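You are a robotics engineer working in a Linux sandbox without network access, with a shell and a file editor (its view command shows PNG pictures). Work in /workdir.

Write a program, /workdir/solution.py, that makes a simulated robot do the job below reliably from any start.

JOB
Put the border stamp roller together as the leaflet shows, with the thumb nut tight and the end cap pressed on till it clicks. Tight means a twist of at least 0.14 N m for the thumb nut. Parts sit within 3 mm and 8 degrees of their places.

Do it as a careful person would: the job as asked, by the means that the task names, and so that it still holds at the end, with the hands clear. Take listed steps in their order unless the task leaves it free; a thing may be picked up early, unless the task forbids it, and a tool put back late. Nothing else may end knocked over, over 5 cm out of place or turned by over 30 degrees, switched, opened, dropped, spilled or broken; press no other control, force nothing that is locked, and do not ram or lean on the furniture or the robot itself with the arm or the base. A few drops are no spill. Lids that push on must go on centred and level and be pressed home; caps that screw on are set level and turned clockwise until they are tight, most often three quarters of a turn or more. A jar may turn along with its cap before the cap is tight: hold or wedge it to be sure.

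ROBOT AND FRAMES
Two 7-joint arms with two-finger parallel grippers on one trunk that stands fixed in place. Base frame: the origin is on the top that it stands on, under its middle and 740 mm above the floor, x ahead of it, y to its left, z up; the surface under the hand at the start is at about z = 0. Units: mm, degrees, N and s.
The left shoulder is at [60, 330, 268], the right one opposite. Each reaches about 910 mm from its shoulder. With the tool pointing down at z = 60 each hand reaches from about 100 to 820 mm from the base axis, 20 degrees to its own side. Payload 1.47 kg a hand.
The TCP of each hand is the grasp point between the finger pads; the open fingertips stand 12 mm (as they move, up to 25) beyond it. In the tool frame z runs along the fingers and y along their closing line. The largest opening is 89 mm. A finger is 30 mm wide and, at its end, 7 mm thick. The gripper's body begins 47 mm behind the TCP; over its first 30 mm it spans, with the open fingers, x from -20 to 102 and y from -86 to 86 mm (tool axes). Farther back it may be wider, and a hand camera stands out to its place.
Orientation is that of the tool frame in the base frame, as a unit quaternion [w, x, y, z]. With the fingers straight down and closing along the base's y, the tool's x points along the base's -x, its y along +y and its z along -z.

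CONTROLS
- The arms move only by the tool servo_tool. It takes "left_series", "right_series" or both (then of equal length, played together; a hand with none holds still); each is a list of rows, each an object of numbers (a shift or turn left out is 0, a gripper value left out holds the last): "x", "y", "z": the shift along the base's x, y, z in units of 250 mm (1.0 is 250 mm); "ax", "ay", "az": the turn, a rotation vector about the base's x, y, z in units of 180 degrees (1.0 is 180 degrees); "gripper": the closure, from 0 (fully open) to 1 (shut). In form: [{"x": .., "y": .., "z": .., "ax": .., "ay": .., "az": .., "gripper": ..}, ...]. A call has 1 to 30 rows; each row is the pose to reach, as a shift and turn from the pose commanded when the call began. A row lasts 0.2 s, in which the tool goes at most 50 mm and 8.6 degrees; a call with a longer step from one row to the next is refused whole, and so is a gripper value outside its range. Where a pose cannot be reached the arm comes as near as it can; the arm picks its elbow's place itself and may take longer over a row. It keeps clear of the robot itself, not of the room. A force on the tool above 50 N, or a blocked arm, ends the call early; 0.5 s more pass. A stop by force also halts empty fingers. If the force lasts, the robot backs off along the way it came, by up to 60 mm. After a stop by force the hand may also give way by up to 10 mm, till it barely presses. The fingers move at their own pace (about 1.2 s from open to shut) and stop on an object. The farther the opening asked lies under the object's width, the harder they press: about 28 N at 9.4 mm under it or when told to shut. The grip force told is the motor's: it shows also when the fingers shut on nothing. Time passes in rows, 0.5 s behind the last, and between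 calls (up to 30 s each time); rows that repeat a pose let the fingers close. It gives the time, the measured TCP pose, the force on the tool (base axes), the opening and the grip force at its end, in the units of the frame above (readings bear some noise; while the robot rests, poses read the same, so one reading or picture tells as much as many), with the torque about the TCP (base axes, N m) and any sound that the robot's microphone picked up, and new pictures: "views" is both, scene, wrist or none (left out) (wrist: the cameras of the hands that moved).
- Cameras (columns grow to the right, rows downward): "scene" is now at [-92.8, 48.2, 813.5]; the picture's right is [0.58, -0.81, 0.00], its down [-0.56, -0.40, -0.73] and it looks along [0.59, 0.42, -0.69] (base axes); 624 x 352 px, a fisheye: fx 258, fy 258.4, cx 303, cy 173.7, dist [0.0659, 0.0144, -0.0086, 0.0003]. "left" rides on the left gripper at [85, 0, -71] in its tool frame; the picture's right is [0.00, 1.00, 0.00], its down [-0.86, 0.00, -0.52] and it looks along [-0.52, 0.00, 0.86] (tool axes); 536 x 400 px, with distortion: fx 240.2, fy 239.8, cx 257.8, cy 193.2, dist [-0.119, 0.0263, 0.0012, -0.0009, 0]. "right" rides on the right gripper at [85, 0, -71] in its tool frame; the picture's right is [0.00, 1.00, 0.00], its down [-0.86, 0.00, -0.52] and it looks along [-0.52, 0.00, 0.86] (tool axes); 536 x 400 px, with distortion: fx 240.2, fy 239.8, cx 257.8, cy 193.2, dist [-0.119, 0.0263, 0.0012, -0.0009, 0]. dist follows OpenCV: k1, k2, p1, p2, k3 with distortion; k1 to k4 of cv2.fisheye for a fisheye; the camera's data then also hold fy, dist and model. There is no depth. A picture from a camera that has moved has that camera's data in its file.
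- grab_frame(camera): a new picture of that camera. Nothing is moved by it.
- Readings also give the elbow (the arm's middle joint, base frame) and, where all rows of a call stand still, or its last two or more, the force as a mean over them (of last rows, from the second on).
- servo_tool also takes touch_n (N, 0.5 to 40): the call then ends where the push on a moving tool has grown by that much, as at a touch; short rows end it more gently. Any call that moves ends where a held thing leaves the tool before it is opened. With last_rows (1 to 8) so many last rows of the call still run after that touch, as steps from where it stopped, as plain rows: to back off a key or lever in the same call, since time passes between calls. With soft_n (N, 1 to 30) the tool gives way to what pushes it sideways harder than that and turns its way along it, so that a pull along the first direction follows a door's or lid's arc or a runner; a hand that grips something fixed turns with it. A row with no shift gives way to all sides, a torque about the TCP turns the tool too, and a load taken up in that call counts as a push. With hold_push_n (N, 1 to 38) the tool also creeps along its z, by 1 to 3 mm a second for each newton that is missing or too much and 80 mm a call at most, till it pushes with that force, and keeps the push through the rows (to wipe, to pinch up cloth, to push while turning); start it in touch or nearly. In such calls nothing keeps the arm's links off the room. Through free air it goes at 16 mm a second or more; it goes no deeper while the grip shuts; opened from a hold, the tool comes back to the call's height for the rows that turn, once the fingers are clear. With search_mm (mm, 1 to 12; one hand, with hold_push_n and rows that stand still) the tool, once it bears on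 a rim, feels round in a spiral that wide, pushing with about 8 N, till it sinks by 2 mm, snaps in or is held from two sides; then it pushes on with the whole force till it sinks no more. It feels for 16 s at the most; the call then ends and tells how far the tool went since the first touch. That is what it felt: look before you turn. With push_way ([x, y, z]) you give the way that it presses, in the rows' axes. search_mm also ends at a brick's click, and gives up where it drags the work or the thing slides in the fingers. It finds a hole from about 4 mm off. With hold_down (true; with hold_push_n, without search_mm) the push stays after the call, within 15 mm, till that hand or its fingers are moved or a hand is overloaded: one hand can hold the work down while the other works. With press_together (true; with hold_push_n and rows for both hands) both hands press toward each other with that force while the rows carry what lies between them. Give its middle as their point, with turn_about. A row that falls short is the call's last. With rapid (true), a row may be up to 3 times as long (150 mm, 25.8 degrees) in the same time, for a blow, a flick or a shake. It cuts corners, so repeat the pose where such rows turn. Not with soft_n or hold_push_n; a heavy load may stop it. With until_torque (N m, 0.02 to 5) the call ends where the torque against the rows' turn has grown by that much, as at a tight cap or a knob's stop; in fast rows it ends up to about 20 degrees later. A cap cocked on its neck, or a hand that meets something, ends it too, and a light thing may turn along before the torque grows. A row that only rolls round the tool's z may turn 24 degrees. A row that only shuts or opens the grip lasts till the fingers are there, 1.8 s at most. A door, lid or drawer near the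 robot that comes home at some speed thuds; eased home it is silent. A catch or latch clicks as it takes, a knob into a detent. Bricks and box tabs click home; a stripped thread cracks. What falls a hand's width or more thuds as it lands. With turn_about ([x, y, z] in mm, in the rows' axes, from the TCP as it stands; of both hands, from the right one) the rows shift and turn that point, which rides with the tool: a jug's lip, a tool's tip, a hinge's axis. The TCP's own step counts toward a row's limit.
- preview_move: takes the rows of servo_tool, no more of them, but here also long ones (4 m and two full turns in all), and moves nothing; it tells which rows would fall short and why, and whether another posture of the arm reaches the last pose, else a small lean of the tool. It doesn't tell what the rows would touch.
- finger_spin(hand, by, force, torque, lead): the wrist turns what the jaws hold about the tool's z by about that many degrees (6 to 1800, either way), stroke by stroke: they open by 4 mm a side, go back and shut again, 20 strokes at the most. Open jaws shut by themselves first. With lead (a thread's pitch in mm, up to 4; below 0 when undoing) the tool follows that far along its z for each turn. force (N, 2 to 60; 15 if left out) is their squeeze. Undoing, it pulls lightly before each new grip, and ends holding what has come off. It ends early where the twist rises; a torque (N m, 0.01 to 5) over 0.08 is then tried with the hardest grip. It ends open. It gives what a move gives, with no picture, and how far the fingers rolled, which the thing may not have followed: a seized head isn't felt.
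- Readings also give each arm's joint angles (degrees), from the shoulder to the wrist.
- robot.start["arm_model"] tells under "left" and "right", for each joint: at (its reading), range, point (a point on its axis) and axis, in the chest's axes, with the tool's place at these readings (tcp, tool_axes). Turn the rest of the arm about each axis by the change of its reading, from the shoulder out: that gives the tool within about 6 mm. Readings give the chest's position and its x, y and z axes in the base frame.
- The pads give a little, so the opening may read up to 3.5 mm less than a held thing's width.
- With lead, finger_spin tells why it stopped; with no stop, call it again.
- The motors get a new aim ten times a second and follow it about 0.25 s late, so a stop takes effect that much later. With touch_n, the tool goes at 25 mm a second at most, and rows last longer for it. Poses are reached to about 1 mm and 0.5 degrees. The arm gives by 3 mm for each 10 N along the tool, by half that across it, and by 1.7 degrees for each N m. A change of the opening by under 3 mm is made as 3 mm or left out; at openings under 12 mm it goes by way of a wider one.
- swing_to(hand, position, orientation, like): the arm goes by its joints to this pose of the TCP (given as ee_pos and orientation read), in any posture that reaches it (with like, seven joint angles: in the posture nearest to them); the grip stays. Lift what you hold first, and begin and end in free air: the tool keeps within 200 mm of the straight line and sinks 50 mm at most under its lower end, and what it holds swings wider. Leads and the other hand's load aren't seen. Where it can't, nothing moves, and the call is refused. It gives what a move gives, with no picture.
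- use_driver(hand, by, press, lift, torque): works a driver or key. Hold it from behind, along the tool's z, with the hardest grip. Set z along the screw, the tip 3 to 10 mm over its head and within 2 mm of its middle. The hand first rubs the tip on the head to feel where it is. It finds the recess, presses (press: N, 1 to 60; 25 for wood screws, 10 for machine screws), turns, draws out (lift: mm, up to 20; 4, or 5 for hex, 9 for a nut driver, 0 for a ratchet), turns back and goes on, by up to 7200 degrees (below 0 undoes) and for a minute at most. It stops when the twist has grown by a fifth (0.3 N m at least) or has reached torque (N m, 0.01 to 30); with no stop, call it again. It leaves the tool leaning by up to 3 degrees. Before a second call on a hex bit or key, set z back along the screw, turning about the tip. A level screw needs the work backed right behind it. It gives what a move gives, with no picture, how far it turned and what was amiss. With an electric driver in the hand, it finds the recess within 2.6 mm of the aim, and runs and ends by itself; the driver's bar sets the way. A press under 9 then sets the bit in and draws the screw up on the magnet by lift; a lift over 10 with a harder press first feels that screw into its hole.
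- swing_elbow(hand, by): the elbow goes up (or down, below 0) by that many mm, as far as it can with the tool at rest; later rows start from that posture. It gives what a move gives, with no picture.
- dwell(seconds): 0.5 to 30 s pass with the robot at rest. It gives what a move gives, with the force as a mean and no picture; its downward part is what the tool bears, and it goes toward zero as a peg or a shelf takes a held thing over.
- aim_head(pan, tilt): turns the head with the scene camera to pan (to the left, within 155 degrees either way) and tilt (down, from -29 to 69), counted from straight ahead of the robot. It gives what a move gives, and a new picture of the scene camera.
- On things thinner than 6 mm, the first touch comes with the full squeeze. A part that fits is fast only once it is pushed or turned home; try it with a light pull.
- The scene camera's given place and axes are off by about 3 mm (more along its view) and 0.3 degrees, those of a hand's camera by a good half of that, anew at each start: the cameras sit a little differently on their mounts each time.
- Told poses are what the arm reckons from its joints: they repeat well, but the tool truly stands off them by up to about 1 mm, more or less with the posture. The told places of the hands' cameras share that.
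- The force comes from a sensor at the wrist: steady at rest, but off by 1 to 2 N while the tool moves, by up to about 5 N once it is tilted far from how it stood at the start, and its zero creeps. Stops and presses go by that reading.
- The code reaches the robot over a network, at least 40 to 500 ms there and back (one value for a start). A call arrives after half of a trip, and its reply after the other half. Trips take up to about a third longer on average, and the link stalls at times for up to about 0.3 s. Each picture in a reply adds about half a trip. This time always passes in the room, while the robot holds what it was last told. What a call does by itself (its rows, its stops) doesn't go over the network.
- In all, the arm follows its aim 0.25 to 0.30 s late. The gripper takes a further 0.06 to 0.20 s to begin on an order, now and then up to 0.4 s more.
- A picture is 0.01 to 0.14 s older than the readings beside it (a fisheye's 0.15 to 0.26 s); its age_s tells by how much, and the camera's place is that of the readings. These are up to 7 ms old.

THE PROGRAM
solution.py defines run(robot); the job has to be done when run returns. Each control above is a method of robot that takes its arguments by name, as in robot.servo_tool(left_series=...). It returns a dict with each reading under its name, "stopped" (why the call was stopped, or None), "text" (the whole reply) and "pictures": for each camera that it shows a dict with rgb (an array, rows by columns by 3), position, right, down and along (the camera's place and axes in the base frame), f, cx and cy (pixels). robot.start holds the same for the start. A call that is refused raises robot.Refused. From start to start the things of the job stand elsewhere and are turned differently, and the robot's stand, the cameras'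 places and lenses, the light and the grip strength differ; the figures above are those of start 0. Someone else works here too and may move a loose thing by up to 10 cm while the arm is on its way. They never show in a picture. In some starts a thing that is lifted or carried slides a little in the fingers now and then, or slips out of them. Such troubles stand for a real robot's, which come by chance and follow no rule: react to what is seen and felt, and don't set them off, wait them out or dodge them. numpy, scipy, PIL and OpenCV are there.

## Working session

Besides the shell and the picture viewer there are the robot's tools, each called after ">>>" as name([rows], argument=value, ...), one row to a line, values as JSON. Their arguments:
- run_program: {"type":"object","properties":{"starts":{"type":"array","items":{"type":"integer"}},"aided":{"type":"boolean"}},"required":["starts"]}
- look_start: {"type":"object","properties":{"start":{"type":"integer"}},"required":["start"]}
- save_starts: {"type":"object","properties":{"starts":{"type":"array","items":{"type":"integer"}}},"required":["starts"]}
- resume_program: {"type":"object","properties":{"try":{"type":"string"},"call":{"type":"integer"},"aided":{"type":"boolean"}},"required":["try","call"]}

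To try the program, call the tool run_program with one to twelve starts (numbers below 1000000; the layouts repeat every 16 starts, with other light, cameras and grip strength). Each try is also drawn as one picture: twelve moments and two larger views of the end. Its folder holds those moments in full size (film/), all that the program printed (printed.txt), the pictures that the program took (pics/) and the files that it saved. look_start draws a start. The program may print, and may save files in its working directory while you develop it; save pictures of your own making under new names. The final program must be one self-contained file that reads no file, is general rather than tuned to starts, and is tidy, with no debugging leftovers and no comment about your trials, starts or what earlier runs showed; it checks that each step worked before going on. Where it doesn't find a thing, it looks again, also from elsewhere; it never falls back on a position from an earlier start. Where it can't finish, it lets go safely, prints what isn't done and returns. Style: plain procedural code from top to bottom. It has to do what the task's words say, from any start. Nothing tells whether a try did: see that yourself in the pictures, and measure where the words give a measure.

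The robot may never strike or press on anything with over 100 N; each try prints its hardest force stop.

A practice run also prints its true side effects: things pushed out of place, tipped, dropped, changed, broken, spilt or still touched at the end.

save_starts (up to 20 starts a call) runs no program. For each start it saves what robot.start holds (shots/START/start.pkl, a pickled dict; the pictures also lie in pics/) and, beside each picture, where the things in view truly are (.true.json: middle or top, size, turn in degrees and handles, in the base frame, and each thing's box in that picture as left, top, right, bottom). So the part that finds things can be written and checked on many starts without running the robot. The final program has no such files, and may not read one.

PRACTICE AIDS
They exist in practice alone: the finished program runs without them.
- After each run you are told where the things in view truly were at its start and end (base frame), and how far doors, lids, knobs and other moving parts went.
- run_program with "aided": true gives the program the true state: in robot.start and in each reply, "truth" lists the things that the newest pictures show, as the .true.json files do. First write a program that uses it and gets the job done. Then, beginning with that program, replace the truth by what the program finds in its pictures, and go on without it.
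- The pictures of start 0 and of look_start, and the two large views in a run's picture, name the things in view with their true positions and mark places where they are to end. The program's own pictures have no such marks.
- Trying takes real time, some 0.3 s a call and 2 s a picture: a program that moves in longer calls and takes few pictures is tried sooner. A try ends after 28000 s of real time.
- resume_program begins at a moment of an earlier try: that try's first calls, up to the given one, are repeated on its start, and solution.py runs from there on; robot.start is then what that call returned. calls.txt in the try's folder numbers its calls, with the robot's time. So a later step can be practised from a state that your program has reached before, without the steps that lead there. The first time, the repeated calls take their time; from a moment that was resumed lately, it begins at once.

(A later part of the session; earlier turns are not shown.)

>>> run_program(starts=[100,101,102,103,104,105,106,107,108,109,110,111], aided=true)

```text
start 100: the program ran to its end; ended at 348 s after 393 calls; force stops 0; side effects: pressed on wallx- with the arm or base; picture: runs/040_start100/film.png
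truly, at the start (base frame, mm): roller frame middle [244.0, 180.0, 40.0], turned -30.0 degrees; green stamp wheel middle [366.0, 54.0, 7.0], turned -74.0 degrees; spacer middle [437.0, 55.0, 5.0], turned 173.0 degrees; yellow stamp wheel middle [474.0, -1.0, 7.0], turned -1.0 degrees; spacer middle [210.0, -72.0, 5.0], turned 14.0 degrees; blue stamp wheel middle [396.0, -256.0, 7.0], turned -176.0 degrees; ink roller middle [412.0, -14.0, 31.0], turned 99.0 degrees; thumb nut middle [277.0, -48.0, 9.0], turned -109.0 degrees; end cap middle [428.0, -110.0, 19.0], turned 12.0 degrees; peg board middle [347.0, -150.0, 18.0], turned -90.0 degrees; leaflet middle [631.0, 30.0, 133.0], turned -90.0 degrees; project board middle [337.0, -450.0, 6.0], turned -90.0 degrees
truly, at the end (base frame, mm): roller frame middle [244.0, 179.0, 40.0], turned -31.0 degrees; green stamp wheel middle [321.0, 133.0, 13.0], turned -142.0 degrees; spacer middle [315.0, 154.0, 25.0], turned -161.0 degrees; yellow stamp wheel middle [320.0, 133.0, 37.0], turned -5.0 degrees; blue stamp wheel middle [396.0, -256.0, 7.0], turned -176.0 degrees; ink roller middle [412.0, -14.0, 31.0], turned 99.0 degrees; thumb nut middle [277.0, -48.0, 9.0], turned -109.0 degrees; peg board middle [347.0, -150.0, 18.0], turned -90.0 degrees; leaflet middle [631.0, 30.0, 133.0], turned -90.0 degrees
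Setback: TEST DROP of the spacer.
Setback: the yellow wheel slipped out of the fingers.
Setback: the spacer is not plain to see where it was expected.
Setback: the spacer is not plain to see where it was expected.
Setback: the spacer is not plain to see where it was expected.
Setback: the spacer is not plain to see where it was expected.
Setback: the spacer is not plain to see where it was expected.
Setback: the spacer is not plain to see where it was expected.
Setback: the spacer is not plain to see where it was expected.
Setback: the hand was stopped on its way.
Setback: the spacer is not plain to see where it was expected.
Setback: the spacer is not plain to see where it was expected.
Setback: the spacer is not plain to see where it was expected.
Setback: the spacer is not plain to see where it was expected.
Not done: fitting the spacer, fitting the blue wheel, fitting the thumb nut, tightening the thumb nut, fitting the ink roller, fitting the end cap, pressing the end cap on, passing the last check.

start 101: the program ran to its end; ended at 1889 s after 1935 calls; force stops 0; side effects: none; picture: runs/040_start101/film.png
truly, at the start (base frame, mm): roller frame middle [253.0, 697.0, 40.0], turned -89.0 degrees; green stamp wheel middle [262.0, 517.0, 7.0], turned 176.0 degrees; spacer middle [204.0, 508.0, 5.0], turned -3.0 degrees; yellow stamp wheel middle [428.0, 678.0, 7.0], turned -72.0 degrees; spacer middle [301.0, 243.0, 5.0], turned 45.0 degrees; blue stamp wheel middle [350.0, 627.0, 7.0], turned 87.0 degrees; ink roller middle [191.0, 462.0, 31.0], turned -121.0 degrees; thumb nut middle [515.0, 292.0, 9.0], turned -174.0 degrees; end cap middle [402.0, 488.0, 9.0], turned 105.0 degrees; project board middle [337.0, 50.0, 6.0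], turned -90.0 degrees; leaflet middle [631.0, -70.0, 133.0], turned -90.0 degrees
truly, at the end (base frame, mm): roller frame middle [305.0, 682.0, 40.0], turned -123.0 degrees; green stamp wheel middle [257.0, 607.0, 13.0], turned -101.0 degrees; yellow stamp wheel middle [257.0, 608.0, 37.0], turned 100.0 degrees; blue stamp wheel middle [257.0, 607.0, 61.0], turned -37.0 degrees; ink roller middle [279.0, 642.0, 37.0], turned 128.0 degrees; thumb nut middle [257.0, 607.0, 77.0], turned -147.0 degrees; end cap middle [326.0, 565.0, 9.0], turned 120.0 degrees; peg board middle [347.0, 350.0, 18.0], turned -90.0 degrees; leaflet middle [632.0, 536.0, 133.0], turned -90.0 degrees
Setback: the yellow wheel is not plain to see where it was expected.
Setback: the yellow wheel is not plain to see where it was expected.
Setback: TEST DROP of the yellow wheel.
The thumb nut bore a twist of 0.18 N m.
Setback: TEST DROP of the end cap.
Setback: the end cap would not stand upright.
Setback: the end cap would not stand upright.
Setback: the end cap would not stand upright.
Setback: the end cap would not stand upright.
Setback: the end cap would not stand upright.
Setback: the end cap would not stand upright.
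Setback: the end cap would not stand upright.
Setback: the end cap would not stand upright.
Setback: the end cap would not stand upright.
Setback: the end cap would not stand upright.
Setback: the end cap would not stand upright.
Not done: fitting the end cap, pressing the end cap on, passing the last check.

start 102: the program ran to its end; ended at 794 s after 549 calls; force stops 0; side effects: none; picture: runs/040_start102/film.png
truly, at the start (base frame, mm): roller frame middle [207.0, -51.0, 40.0], turned 176.0 degrees; green stamp wheel middle [225.0, 152.0, 7.0], turned -43.0 degrees; spacer middle [409.0, 140.0, 5.0], turned -4.0 degrees; yellow stamp wheel middle [444.0, 66.0, 7.0], turned -83.0 degrees; spacer middle [236.0, -177.0, 5.0], turned -152.0 degrees; blue stamp wheel middle [331.0, 94.0, 7.0], turned 105.0 degrees; ink roller middle [318.0, 18.0, 31.0], turned 82.0 degrees; thumb nut middle [414.0, -96.0, 14.0], turned 5.0 degrees; end cap middle [201.0, -226.0, 9.0], turned -38.0 degrees; leaflet middle [631.0, 30.0, 133.0], turned -90.0 degrees; peg board middle [368.0, -169.0, 18.0], turned -89.0 degrees; project board middle [337.0, -450.0, 6.0], turned -90.0 degrees
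truly, at the end (base frame, mm): roller frame middle [277.0, -57.0, 40.0], turned -168.0 degrees; yellow stamp wheel middle [189.0, -76.0, 37.0], turned -147.0 degrees; blue stamp wheel middle [189.0, -76.0, 61.0], turned 2.0 degrees; ink roller middle [230.0, -67.0, 37.0], turned 44.0 degrees; thumb nut middle [189.0, -76.0, 77.0], turned 147.0 degrees; end cap middle [230.0, -67.0, 78.0], turned -8.0 degrees; peg board middle [368.0, -169.0, 18.0], turned -89.0 degrees; leaflet middle [631.0, 30.0, 133.0], turned -90.0 degrees; project board middle [337.0, -450.0, 6.0], turned -90.0 degrees
Setback: the spacer is no longer where it was.
Setback: TEST DROP of the thumb nut.
Setback: the thumb nut is not plain to see where it was expected.
The thumb nut bore a twist of 0.20 N m.
Setback: TEST DROP of the ink roller.
The roller is put together.

start 103: the program ran to its end; ended at 619 s after 419 calls; force stops 0; side effects: none; picture: runs/040_start103/film.png
truly, at the start (base frame, mm): roller frame middle [196.0, 212.0, 40.0], turned -179.0 degrees; green stamp wheel middle [145.0, -7.0, 7.0], turned 168.0 degrees; spacer middle [439.0, -117.0, 5.0], turned 0.0 degrees; yellow stamp wheel middle [369.0, 160.0, 7.0], turned -53.0 degrees; spacer middle [259.0, 52.0, 5.0], turned 115.0 degrees; blue stamp wheel middle [408.0, 20.0, 7.0], turned 91.0 degrees; ink roller middle [265.0, -205.0, 31.0], turned 13.0 degrees; thumb nut middle [347.0, 269.0, 9.0], turned 169.0 degrees; end cap middle [326.0, 61.0, 9.0], turned 43.0 degrees; peg board middle [297.0, -100.0, 18.0], turned -90.0 degrees; leaflet middle [578.0, 99.0, 133.0], turned -90.0 degrees; project board middle [287.0, -400.0, 6.0], turned -90.0 degrees
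truly, at the end (base frame, mm): roller frame middle [252.0, 130.0, 40.0], turned -136.0 degrees; green stamp wheel middle [187.0, 68.0, 13.0], turned 160.0 degrees; yellow stamp wheel middle [187.0, 68.0, 37.0], turned -111.0 degrees; blue stamp wheel middle [187.0, 69.0, 61.0], turned -6.0 degrees; ink roller middle [217.0, 97.0, 37.0], turned 16.0 degrees; thumb nut middle [187.0, 68.0, 77.0], turned 121.0 degrees; end cap middle [217.0, 97.0, 78.0], turned 24.0 degrees; peg board middle [297.0, -100.0, 18.0], turned -90.0 degrees; leaflet middle [578.0, 99.0, 133.0], turned -90.0 degrees
Setback: TEST DROP of the yellow wheel.
The thumb nut bore a twist of 0.21 N m.
The roller is put together.

start 104: the program ran to its end; ended at 501 s after 452 calls; force stops 0; side effects: none; picture: runs/040_start104/film.png
truly, at the start (base frame, mm): roller frame middle [228.0, 182.0, 40.0], turned 4.0 degrees; green stamp wheel middle [452.0, 240.0, 7.0], turned -169.0 degrees; spacer middle [210.0, 104.0, 5.0], turned -82.0 degrees; yellow stamp wheel middle [354.0, 85.0, 7.0], turned 97.0 degrees; spacer middle [391.0, -132.0, 5.0], turned -97.0 degrees; blue stamp wheel middle [446.0, 78.0, 7.0], turned 121.0 degrees; ink roller middle [470.0, -33.0, 31.0], turned 178.0 degrees; thumb nut middle [211.0, -46.0, 9.0], turned -111.0 degrees; end cap middle [195.0, 13.0, 9.0], turned 94.0 degrees; peg board middle [347.0, -50.0, 18.0], turned -90.0 degrees; leaflet middle [606.0, 99.0, 133.0], turned -93.0 degrees; project board middle [337.0, -350.0, 6.0], turned -90.0 degrees; leaflet middle [631.0, -470.0, 133.0], turned -90.0 degrees
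truly, at the end (base frame, mm): roller frame middle [237.0, 185.0, 40.0], turned 2.0 degrees; blue stamp wheel middle [326.0, 188.0, 61.0], turned 39.0 degrees; ink roller middle [285.0, 187.0, 37.0], turned -157.0 degrees; thumb nut middle [326.0, 188.0, 77.0], turned 7.0 degrees; end cap middle [285.0, 187.0, 78.0], turned -125.0 degrees; peg board middle [347.0, -50.0, 18.0], turned -90.0 degrees; leaflet middle [606.0, 99.0, 133.0], turned -93.0 degrees
Setback: TEST DROP of the spacer.
Setback: TEST DROP of the thumb nut.
The thumb nut bore a twist of 0.20 N m.
Setback: TEST DROP of the end cap.
The roller is put together.

start 105: the program ran to its end; ended at 1121 s after 1021 calls; force stops 0; side effects: none; picture: runs/040_start105/film.png
truly, at the start (base frame, mm): roller frame middle [282.0, 213.0, 40.0], turned -154.0 degrees; green stamp wheel middle [180.0, -110.0, 7.0], turned 42.0 degrees; spacer middle [398.0, -65.0, 15.0], turned 135.0 degrees; yellow stamp wheel middle [400.0, 63.0, 7.0], turned 15.0 degrees; spacer middle [484.0, -159.0, 5.0], turned -142.0 degrees; blue stamp wheel middle [295.0, -7.0, 7.0], turned 3.0 degrees; ink roller middle [187.0, -226.0, 31.0], turned -20.0 degrees; thumb nut middle [374.0, -247.0, 9.0], turned -148.0 degrees; end cap middle [489.0, -99.0, 9.0], turned -52.0 degrees; leaflet middle [624.0, 19.0, 133.0], turned -88.0 degrees; peg board middle [344.0, -115.0, 18.0], turned -86.0 degrees; project board middle [337.0, -450.0, 6.0], turned -90.0 degrees
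truly, at the end (base frame, mm): roller frame middle [315.0, 192.0, 40.0], turned -130.0 degrees; green stamp wheel middle [257.0, 124.0, 13.0], turned 55.0 degrees; yellow stamp wheel middle [257.0, 124.0, 37.0], turned -26.0 degrees; blue stamp wheel middle [257.0, 124.0, 61.0], turned -92.0 degrees; ink roller middle [284.0, 155.0, 37.0], turned -57.0 degrees; thumb nut middle [257.0, 124.0, 77.0], turned -42.0 degrees; end cap middle [284.0, 155.0, 78.0], turned -71.0 degrees; peg board middle [344.0, -115.0, 18.0], turned -86.0 degrees; leaflet middle [624.0, 19.0, 133.0], turned -88.0 degrees
Setback: TEST DROP of the thumb nut.
Setback: the thumb nut would not stand upright.
Setback: the thumb nut would not stand upright.
Setback: the thumb nut would not stand upright.
Setback: the thumb nut would not stand upright.
The thumb nut bore a twist of 0.24 N m.
The roller is put together.

start 106: the program ran to its end; ended at 608 s after 492 calls; force stops 0; side effects: none; picture: runs/040_start106/film.png
truly, at the start (base frame, mm): roller frame middle [319.0, 169.0, 40.0], turned -94.0 degrees; green stamp wheel middle [440.0, 224.0, 7.0], turned -146.0 degrees; spacer middle [208.0, -85.0, 5.0], turned 82.0 degrees; yellow stamp wheel middle [285.0, 383.0, 7.0], turned 64.0 degrees; spacer middle [437.0, -77.0, 15.0], turned 75.0 degrees; blue stamp wheel middle [224.0, 53.0, 7.0], turned 7.0 degrees; ink roller middle [404.0, -136.0, 31.0], turned 31.0 degrees; thumb nut middle [396.0, 128.0, 9.0], turned 159.0 degrees; end cap middle [481.0, 25.0, 9.0], turned -86.0 degrees; leaflet middle [631.0, 130.0, 133.0], turned -90.0 degrees; project board middle [337.0, -350.0, 6.0], turned -90.0 degrees; peg board middle [359.0, -37.0,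 18.0], turned -90.0 degrees; leaflet middle [631.0, -470.0, 133.0], turned -90.0 degrees
truly, at the end (base frame, mm): roller frame middle [318.0, 168.0, 40.0], turned -93.0 degrees; green stamp wheel middle [314.0, 80.0, 13.0], turned -145.0 degrees; yellow stamp wheel middle [314.0, 80.0, 37.0], turned 45.0 degrees; blue stamp wheel middle [314.0, 80.0, 61.0], turned 16.0 degrees; ink roller middle [404.0, -136.0, 31.0], turned 31.0 degrees; thumb nut middle [317.0, 154.0, 13.0], turned -165.0 degrees; end cap middle [481.0, 25.0, 9.0], turned -86.0 degrees; peg board middle [359.0, -37.0, 18.0], turned -90.0 degrees; leaflet middle [631.0, 130.0, 133.0], turned -90.0 degrees
Setback: TEST DROP of the blue wheel.
Setback: TEST DROP of the thumb nut.
Setback: the thumb nut is not plain to see where it was expected.
Setback: the thumb nut is not plain to see where it was expected.
Setback: the thumb nut is not plain to see where it was expected.
Setback: the thumb nut is not plain to see where it was expected.
Setback: the thumb nut is not plain to see where it was expected.
Setback: the thumb nut is not plain to see where it was expected.
Setback: the thumb nut is not plain to see where it was expected.
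Setback: the thumb nut is not plain to see where it was expected.
Setback: the thumb nut is not plain to see where it was expected.
Setback: the thumb nut is not plain to see where it was expected.
Setback: the thumb nut is not plain to see where it was expected.
Not done: fitting the thumb nut, tightening the thumb nut, fitting the ink roller, fitting the end cap, pressing the end cap on, passing the last check.

start 107: the program ran to its end; ended at 734 s after 632 calls; force stops 0; side effects: none; picture: runs/040_start107/film.png
truly, at the start (base frame, mm): roller frame middle [247.0, 119.0, 40.0], turned -90.0 degrees; green stamp wheel middle [375.0, 142.0, 7.0], turned 8.0 degrees; spacer middle [433.0, -189.0, 5.0], turned -35.0 degrees; yellow stamp wheel middle [158.0, 2.0, 7.0], turned 70.0 degrees; spacer middle [424.0, -30.0, 5.0], turned 135.0 degrees; blue stamp wheel middle [386.0, 53.0, 7.0], turned 149.0 degrees; ink roller middle [373.0, 208.0, 31.0], turned 140.0 degrees; thumb nut middle [371.0, -25.0, 9.0], turned -180.0 degrees; end cap middle [303.0, 118.0, 9.0], turned -11.0 degrees; leaflet middle [581.0, 80.0, 133.0], turned -90.0 degrees; peg board middle [297.0, -100.0, 18.0], turned -90.0 degrees; project board middle [287.0, -400.0, 6.0], turned -90.0 degrees
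truly, at the end (base frame, mm): roller frame middle [254.0, 117.0, 40.0], turned -95.0 degrees; green stamp wheel middle [247.0, 29.0, 13.0], turned -161.0 degrees; yellow stamp wheel middle [247.0, 29.0, 37.0], turned 60.0 degrees; blue stamp wheel middle [247.0, 29.0, 61.0], turned 38.0 degrees; ink roller middle [250.0, 70.0, 37.0], turned 165.0 degrees; thumb nut middle [247.0, 29.0, 77.0], turned 178.0 degrees; peg board middle [297.0, -100.0, 18.0], turned -90.0 degrees; leaflet middle [581.0, 80.0, 133.0], turned -90.0 degrees
The thumb nut bore a twist of 0.20 N m.
Setback: TEST DROP of the ink roller.
Setback: TEST DROP of the end cap.
Setback: the end cap is not plain to see where it was expected.
Setback: the end cap is not plain to see where it was expected.
Setback: the end cap is not plain to see where it was expected.
Setback: the end cap is not plain to see where it was expected.
Setback: the end cap is not plain to see where it was expected.
Setback: the end cap is not plain to see where it was expected.
Setback: the end cap is not plain to see where it was expected.
Setback: the end cap is not plain to see where it was expected.
Setback: the end cap is not plain to see where it was expected.
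Setback: the end cap is not plain to see where it was expected.
Setback: the end cap is not plain to see where it was expected.
Not done: fitting the end cap, pressing the end cap on, passing the last check.

start 108: the program ran to its end; ended at 587 s after 547 calls; force stops 0; side effects: none; picture: runs/040_start108/film.png
truly, at the start (base frame, mm): roller frame middle [234.0, 156.0, 40.0], turned 170.0 degrees; green stamp wheel middle [397.0, 206.0, 7.0], turned 37.0 degrees; spacer middle [275.0, 72.0, 5.0], turned -178.0 degrees; yellow stamp wheel middle [277.0, 307.0, 7.0], turned 111.0 degrees; spacer middle [296.0, -150.0, 5.0], turned 114.0 degrees; blue stamp wheel middle [474.0, -67.0, 7.0], turned -87.0 degrees; ink roller middle [477.0, 206.0, 31.0], turned -110.0 degrees; thumb nut middle [396.0, 108.0, 9.0], turned -124.0 degrees; end cap middle [206.0, -116.0, 9.0], turned 131.0 degrees; peg board middle [347.0, -50.0, 18.0], turned -90.0 degrees; leaflet middle [631.0, 130.0, 133.0], turned -90.0 degrees; project board middle [337.0, -350.0, 6.0], turned -90.0 degrees
truly, at the end (base frame, mm): roller frame middle [237.0, 135.0, 40.0], turned -121.0 degrees; yellow stamp wheel middle [190.0, 59.0, 37.0], turned 76.0 degrees; blue stamp wheel middle [191.0, 59.0, 61.0], turned -129.0 degrees; ink roller middle [212.0, 94.0, 37.0], turned -165.0 degrees; thumb nut middle [190.0, 59.0, 77.0], turned -154.0 degrees; end cap middle [212.0, 94.0, 78.0], turned 139.0 degrees; peg board middle [347.0, -50.0, 18.0], turned -90.0 degrees; leaflet middle [631.0, 130.0, 133.0], turned -90.0 degrees
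Setback: the green wheel slipped out of the fingers.
Setback: the jaws did not close properly on the spacer.
Setback: the spacer slipped out of the fingers.
Setback: TEST DROP of the blue wheel.
Setback: TEST DROP of the thumb nut.
The thumb nut bore a twist of 0.22 N m.
The roller is put together.

start 109: the program ran to its end; ended at 1498 s after 1154 calls; force stops 0; side effects: none; picture: runs/040_start109/film.png
truly, at the start (base frame, mm): roller frame middle [249.0, 573.0, 40.0], turned -36.0 degrees; green stamp wheel middle [438.0, 405.0, 7.0], turned 120.0 degrees; spacer middle [463.0, 200.0, 5.0], turned -178.0 degrees; yellow stamp wheel middle [415.0, 648.0, 7.0], turned -177.0 degrees; spacer middle [308.0, 395.0, 5.0], turned -171.0 degrees; blue stamp wheel middle [441.0, 565.0, 7.0], turned -96.0 degrees; ink roller middle [211.0, 179.0, 31.0], turned -101.0 degrees; thumb nut middle [263.0, 251.0, 19.0], turned -21.0 degrees; end cap middle [365.0, 453.0, 9.0], turned 124.0 degrees; project board middle [337.0, -50.0, 6.0], turned -90.0 degrees; peg board middle [347.0, 250.0, 18.0], turned -90.0 degrees; leaflet middle [629.0, 452.0, 133.0], turned -91.0 degrees; leaflet middle [631.0, -170.0, 133.0], turned -90.0 degrees
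truly, at the end (base frame, mm): 
Setback: the green wheel is not plain to see where it was expected.
The thumb nut bore a twist of 0.21 N m.
Setback: TEST DROP of the ink roller.
Setback: TEST DROP of the end cap.
Setback: the end cap is no longer where it was.
Setback: the end cap did not go onto its axle.
Setback: the end cap did not go onto its axle.
Setback: the end cap did not go onto its axle.
Setback: the end cap did not go onto its axle.
Setback: the end cap did not go onto its axle.
Setback: the end cap did not go onto its axle.
Setback: the end cap did not go onto its axle.
Setback: the end cap did not go onto its axle.
Setback: the end cap did not go onto its axle.
Setback: the end cap did not go onto its axle.
Not done: fitting the end cap, pressing the end cap on, passing the last check.

start 110: the program ran to its end; ended at 1028 s after 796 calls; force stops 0; side effects: none; picture: runs/040_start110/film.png
truly, at the start (base frame, mm): roller frame middle [254.0, 463.0, 40.0], turned 40.0 degrees; green stamp wheel middle [397.0, 410.0, 7.0], turned -95.0 degrees; spacer middle [418.0, 156.0, 5.0], turned 122.0 degrees; yellow stamp wheel middle [340.0, 689.0, 7.0], turned 35.0 degrees; spacer middle [151.0, 241.0, 5.0], turned 44.0 degrees; blue stamp wheel middle [475.0, 300.0, 7.0], turned 180.0 degrees; ink roller middle [479.0, 228.0, 31.0], turned 80.0 degrees; thumb nut middle [311.0, 159.0, 9.0], turned 81.0 degrees; end cap middle [200.0, 328.0, 9.0], turned -3.0 degrees; project board middle [337.0, -50.0, 6.0], turned -90.0 degrees; leaflet middle [625.0, 417.0, 133.0], turned -90.0 degrees; peg board middle [347.0, 250.0, 18.0], turned -90.0 degrees; leaflet middle [631.0, -170.0, 133.0], turned -90.0 degrees
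truly, at the end (base frame, mm): roller frame middle [252.0, 466.0, 40.0], turned 35.0 degrees; blue stamp wheel middle [325.0, 517.0, 61.0], turned -104.0 degrees; ink roller middle [292.0, 493.0, 37.0], turned 33.0 degrees; thumb nut middle [325.0, 517.0, 77.0], turned 175.0 degrees; end cap middle [292.0, 493.0, 78.0], turned -29.0 degrees; peg board middle [347.0, 250.0, 18.0], turned -90.0 degrees; leaflet middle [625.0, 417.0, 133.0], turned -90.0 degrees
Setback: the yellow wheel is not plain to see where it was expected.
Setback: the arm cannot reach its aim.
Setback: the frame is not plain to see where it was expected.
Setback: the frame is not plain to see where it was expected.
Setback: TEST DROP of the thumb nut.
Setback: the thumb nut is not plain to see where it was expected.
Setback: the thumb nut is not plain to see where it was expected.
Setback: the thumb nut is not plain to see where it was expected.
Setback: the thumb nut is not plain to see where it was expected.
The thumb nut bore a twist of 0.21 N m.
Setback: TEST DROP of the ink roller.
Setback: TEST DROP of the end cap.
The roller is put together.

start 111: the program ran to its end; ended at 470 s after 475 calls; force stops 0; side effects: roller nut on the floor; picture: runs/040_start111/film.png
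truly, at the start (base frame, mm): roller frame middle [231.0, 104.0, 40.0], turned 17.0 degrees; green stamp wheel middle [438.0, 339.0, 7.0], turned 140.0 degrees; spacer middle [120.0, -79.0, 5.0], turned -72.0 degrees; yellow stamp wheel middle [444.0, 167.0, 7.0], turned -93.0 degrees; spacer middle [411.0, -76.0, 15.0], turned 32.0 degrees; blue stamp wheel middle [310.0, 281.0, 7.0], turned 166.0 degrees; ink roller middle [277.0, -141.0, 14.0], turned -174.0 degrees; thumb nut middle [460.0, -153.0, 9.0], turned 137.0 degrees; end cap middle [448.0, 77.0, 9.0], turned 168.0 degrees; leaflet middle [631.0, 130.0, 133.0], turned -90.0 degrees; peg board middle [348.0, -35.0, 18.0], turned -86.0 degrees; project board middle [337.0, -350.0, 6.0], turned -90.0 degrees
truly, at the end (base frame, mm): roller frame middle [231.0, 103.0, 40.0], turned 18.0 degrees; green stamp wheel middle [316.0, 131.0, 13.0], turned -125.0 degrees; yellow stamp wheel middle [316.0, 131.0, 37.0], turned -112.0 degrees; blue stamp wheel middle [316.0, 131.0, 61.0], turned 126.0 degrees; ink roller middle [277.0, -141.0, 14.0], turned -174.0 degrees; peg board middle [348.0, -35.0, 18.0], turned -86.0 degrees; leaflet middle [631.0, 130.0, 133.0], turned -90.0 degrees
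Setback: TEST DROP of the spacer.
Setback: TEST DROP of the thumb nut.
Setback: the thumb nut is not plain to see where it was expected.
Setback: the thumb nut is not plain to see where it was expected.
Setback: the thumb nut is not plain to see where it was expected.
Setback: the thumb nut is not plain to see where it was expected.
Setback: the thumb nut is not plain to see where it was expected.
Setback: the thumb nut is not plain to see where it was expected.
Setback: the thumb nut is not plain to see where it was expected.
Setback: the thumb nut is not plain to see where it was expected.
Setback: the thumb nut is not plain to see where it was expected.
Setback: the thumb nut is not plain to see where it was expected.
Setback: the thumb nut is not plain to see where it was expected.
Not done: fitting the thumb nut, tightening the thumb nut, fitting the ink roller, fitting the end cap, pressing the end cap on, passing the last check.
```

```bash
cd /workdir && wc -l src/*.py && ls runs | tail -15 && cat dev/mk.sh && cat dev/drop.py && cat dev/wrap.py
```

```text
  170 src/a_base.py
  326 src/b_see.py
  143 src/c_map.py
  211 src/d_move.py
  177 src/e_find.py
  228 src/f_grasp.py
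  294 src/g_job.py
 1549 total
037_start2010
038_start2006
039_start2003
040_start100
040_start101
040_start102
040_start103
040_start104
040_start105
040_start106
040_start107
040_start108
040_start109
040_start110
040_start111
#!/bin/bash
cd /workdir; cat src/[a-z]_*.py > solution.py
for f in "$@"; do cat dev/$f.py >> solution.py; done
python3 -c "import ast;ast.parse(open('/workdir/solution.py').read())"; wc -l solution.py; date

_rng = None
_fo = follow
def follow(path, **kw):
    global _rng
    if _rng is None:
        _rng = np.random.default_rng(int(abs(sum(job['robot'].start['left_ee_pos'] + job['robot'].start['right_ee_pos'])) * 10))
        _D['drops'] = ['thumb nut', 'end cap', str(_rng.choice(['green wheel', 'yellow wheel', 'blue wheel', 'spacer', 'ink roller']))]
    h = job['held']
    if h and h['name'] in _D['drops'] and not kw and len(path) >= 2 and _rng.random() < 0.6:
        _D['drops'].remove(h['name'])
        piece = path[:21]; k = int(_rng.integers(len(piece)))
        rows = rows_through(piece[:k + 3], tool_pose())
        for r in rows[k:]: r['gripper'] = 1 - (h['width'] + 14) / 89
        job['held'] = None; servo(rows)
        raise RuntimeError(f"TEST DROP of the {h['name']}")
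    return _fo(path, **kw)


# ================= DEV HARNESS =================
import pickle as _pk, sys as _sys, zlib as _zl, traceback as _tb, time as _time
np.set_printoptions(precision=2, suppress=True, linewidth=250)
_D = {'n': 0, 'truth': {}, 'depth': 0, 'calls': 0, 'last': []}
def _fmt(a):
    if isinstance(a, dict) and 'colours' in a and 'pose' in a: return 'V%d' % a.get('id', -1)
    if isinstance(a, dict): return '{' + ' '.join(f'{k}={_fmt(v)}' for k, v in a.items()) + '}'
    if isinstance(a, (list, tuple)): return '(' + ' '.join(_fmt(v) for v in a[:8]) + ')'
    if isinstance(a, np.ndarray):
        if a.shape == (3, 3): return 'R<x%.1f t%.0f@%.0f>' % (bearing(a[:, 0]), np.degrees(np.arccos(a[2, 2].clip(-1, 1))), bearing(a[:, 2]))
        return '[' + ' '.join('%.1f' % v for v in a.ravel()) + ']' if a.size < 9 else 'arr'
    if isinstance(a, (float, np.floating)): return '%.2f' % a
    return str(a)
def _log(*a):
    _D['f'].write('%6.1f #%d ' % (job['reading']['t'] if 'reading' in job else 0, _D['calls']) + '  ' * _D['depth'] + ' '.join(_fmt(v) for v in a) + '\n'); _D['f'].flush()
def _state():
    r = job['reading']; return '%s F%s Tz%.2f w%.1f J%s' % (_fmt(hand()), _fmt(np.array(r['left_wrist_force'])), r['left_wrist_torque'][2], r['left_opening'], [round(v) for v in r['left_joint angles']])
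def _tr(name):
    k = {'frame': 'frame', 'ink roller': 'ink'}.get(name, name.split()[0])
    return ' '.join('T%s y%.0f t%.0f' % ([round(c) for c in t['centre']], t['yaw'], t.get('tilt', 0)) + ('ax' + _fmt(np.array(t['centre'][:2]) + 89 * unit(t['yaw'])[:2]) if k == 'frame' else '') for t in _D['last'] if k in t['name'])
class _Robot:
    def __init__(s, r): s.r = r; s.start = r.start; s.Refused = r.Refused
    def __getattr__(s, k):
        def f(**kw):
            r = getattr(s.r, k)(**kw); _D['calls'] += 1
            if k == 'grab_frame':
                _D['n'] += 1; d = dict(r['pictures']['left']); d['truth'] = _D['last'] = r.get('truth') or []
                med = np.median(d['rgb'][:300, :, 1])
                if med >= 205 or _D.get('med', 0) >= 205: _log('BRIGHT', _D['n'], med)
                _D['med'] = med
                d['state'] = {a: b for a, b in job['reading'].items() if a not in ('pictures', 'truth')}
                d['job'] = {a: job[a] for a in ('mount', 'frame', 'held', 'mounted', 'table tones')}
                d['png'] = cv2.imencode('.png', d.pop('rgb'))[1]; _pk.dump(d, open('v%03d.pkl' % _D['n'], 'wb'))
            elif k == 'preview_move':
                if _D.setdefault('pv', 0) < 1 or 'short' in r['text']: _log('PREVIEW', len(kw['left_series']), r['text'][:330].replace('\n', ' | '))
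                _D['pv'] += 1
            else:
                odd = [l[:150] for l in r['text'].split('\n') if not l.startswith(('t:', 'left_', 'right_', 'chest', 'head', 'stops so far')) and 'joints allow' not in l and 'as much as was asked' not in l]
                if odd or k != 'servo_tool': _log('!', k, str(odd), str([round(v) for v in r['left_joint angles']]))
            return r
        return f
def _trace(name, state=False, truth=None):
    g = globals()[name]
    def f(*a, **kw):
        _D['depth'] += 1; t0 = _time.process_time()
        try: r = g(*a, **kw)
        except Exception as e:
            _D['depth'] -= 1; _log(name, a, 'RAISED', repr(e)[:200], _state()); raise
        _D['depth'] -= 1; dt = _time.process_time() - t0
        _log(name, a, kw or '', '->', r, _state() if state else '', _tr(truth(a)) if truth else '', 'cpu%.1f' % dt if dt > 1 else ''); return r
    globals()[name] = f
_tv = take_view
def take_view():
    v = _tv(); v['id'] = _D['n']; return v
_gl = glide
def glide(p, step=30.0, **kw):
    r = _gl(p, step, **kw)
    if kw: _log('touch-glide', np.array(p), r, 'under %.1f' % held_underside() if job['held'] and job['held']['name'] != 'frame' else '', _state())
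    return r
_sv = servo
def servo(rows, **kw):
    r = _sv(rows, **kw)
    if _sys._getframe(1).f_code.co_name in ('tighten_nut', 'screw_nut_home', 'run_nut_down'): _log('  turn', rows[-1]['az'] * 180, r, _state())
    return r
_mt = mount
def mount(step):
    _pk.dump({k: v for k, v in job.items() if k not in ('robot', 'reading')}, open('job%d.pkl' % _D['calls'], 'wb')); _log('=== MOUNT', step)
    return _mt(step)
def _saving(name):
    g = globals()[name]
    def f():
        _pk.dump({k: v for k, v in job.items() if k not in ('robot', 'reading')}, open('job%d.pkl' % _D['calls'], 'wb')); _log('===', name)
        return g()
    globals()[name] = f
_saving('screw_nut_home'); _saving('press_cap')
for _n in 'survey plan_grip first_reachable slide_in_hand feel_for_axle recover'.split(): _trace(_n)
for _n in 'close_on press put_down press_cap'.split(): _trace(_n, True)
_trace('fit_part', truth=lambda a: a[1]); _trace('fit_frame', truth=lambda a: 'frame'); _trace('is_mounted', truth=lambda a: a[0][0]); _trace('tighten_nut', True)
_cb = calibrate
def calibrate():
    _cb(); _log('mount', str(job['mount']))
_pr = print
def print(*a):
    _pr(*a); _log('PRINT', *a, _state())
_run = run
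def run(robot):
    _D['f'] = open('log.txt', 'w')
    try: (_alt if '_alt' in globals() else _run)(_Robot(robot))
    except Exception as e: _log(_tb.format_exc()); _sys.stdout.write('DEV CRASH %r\n' % e)
```

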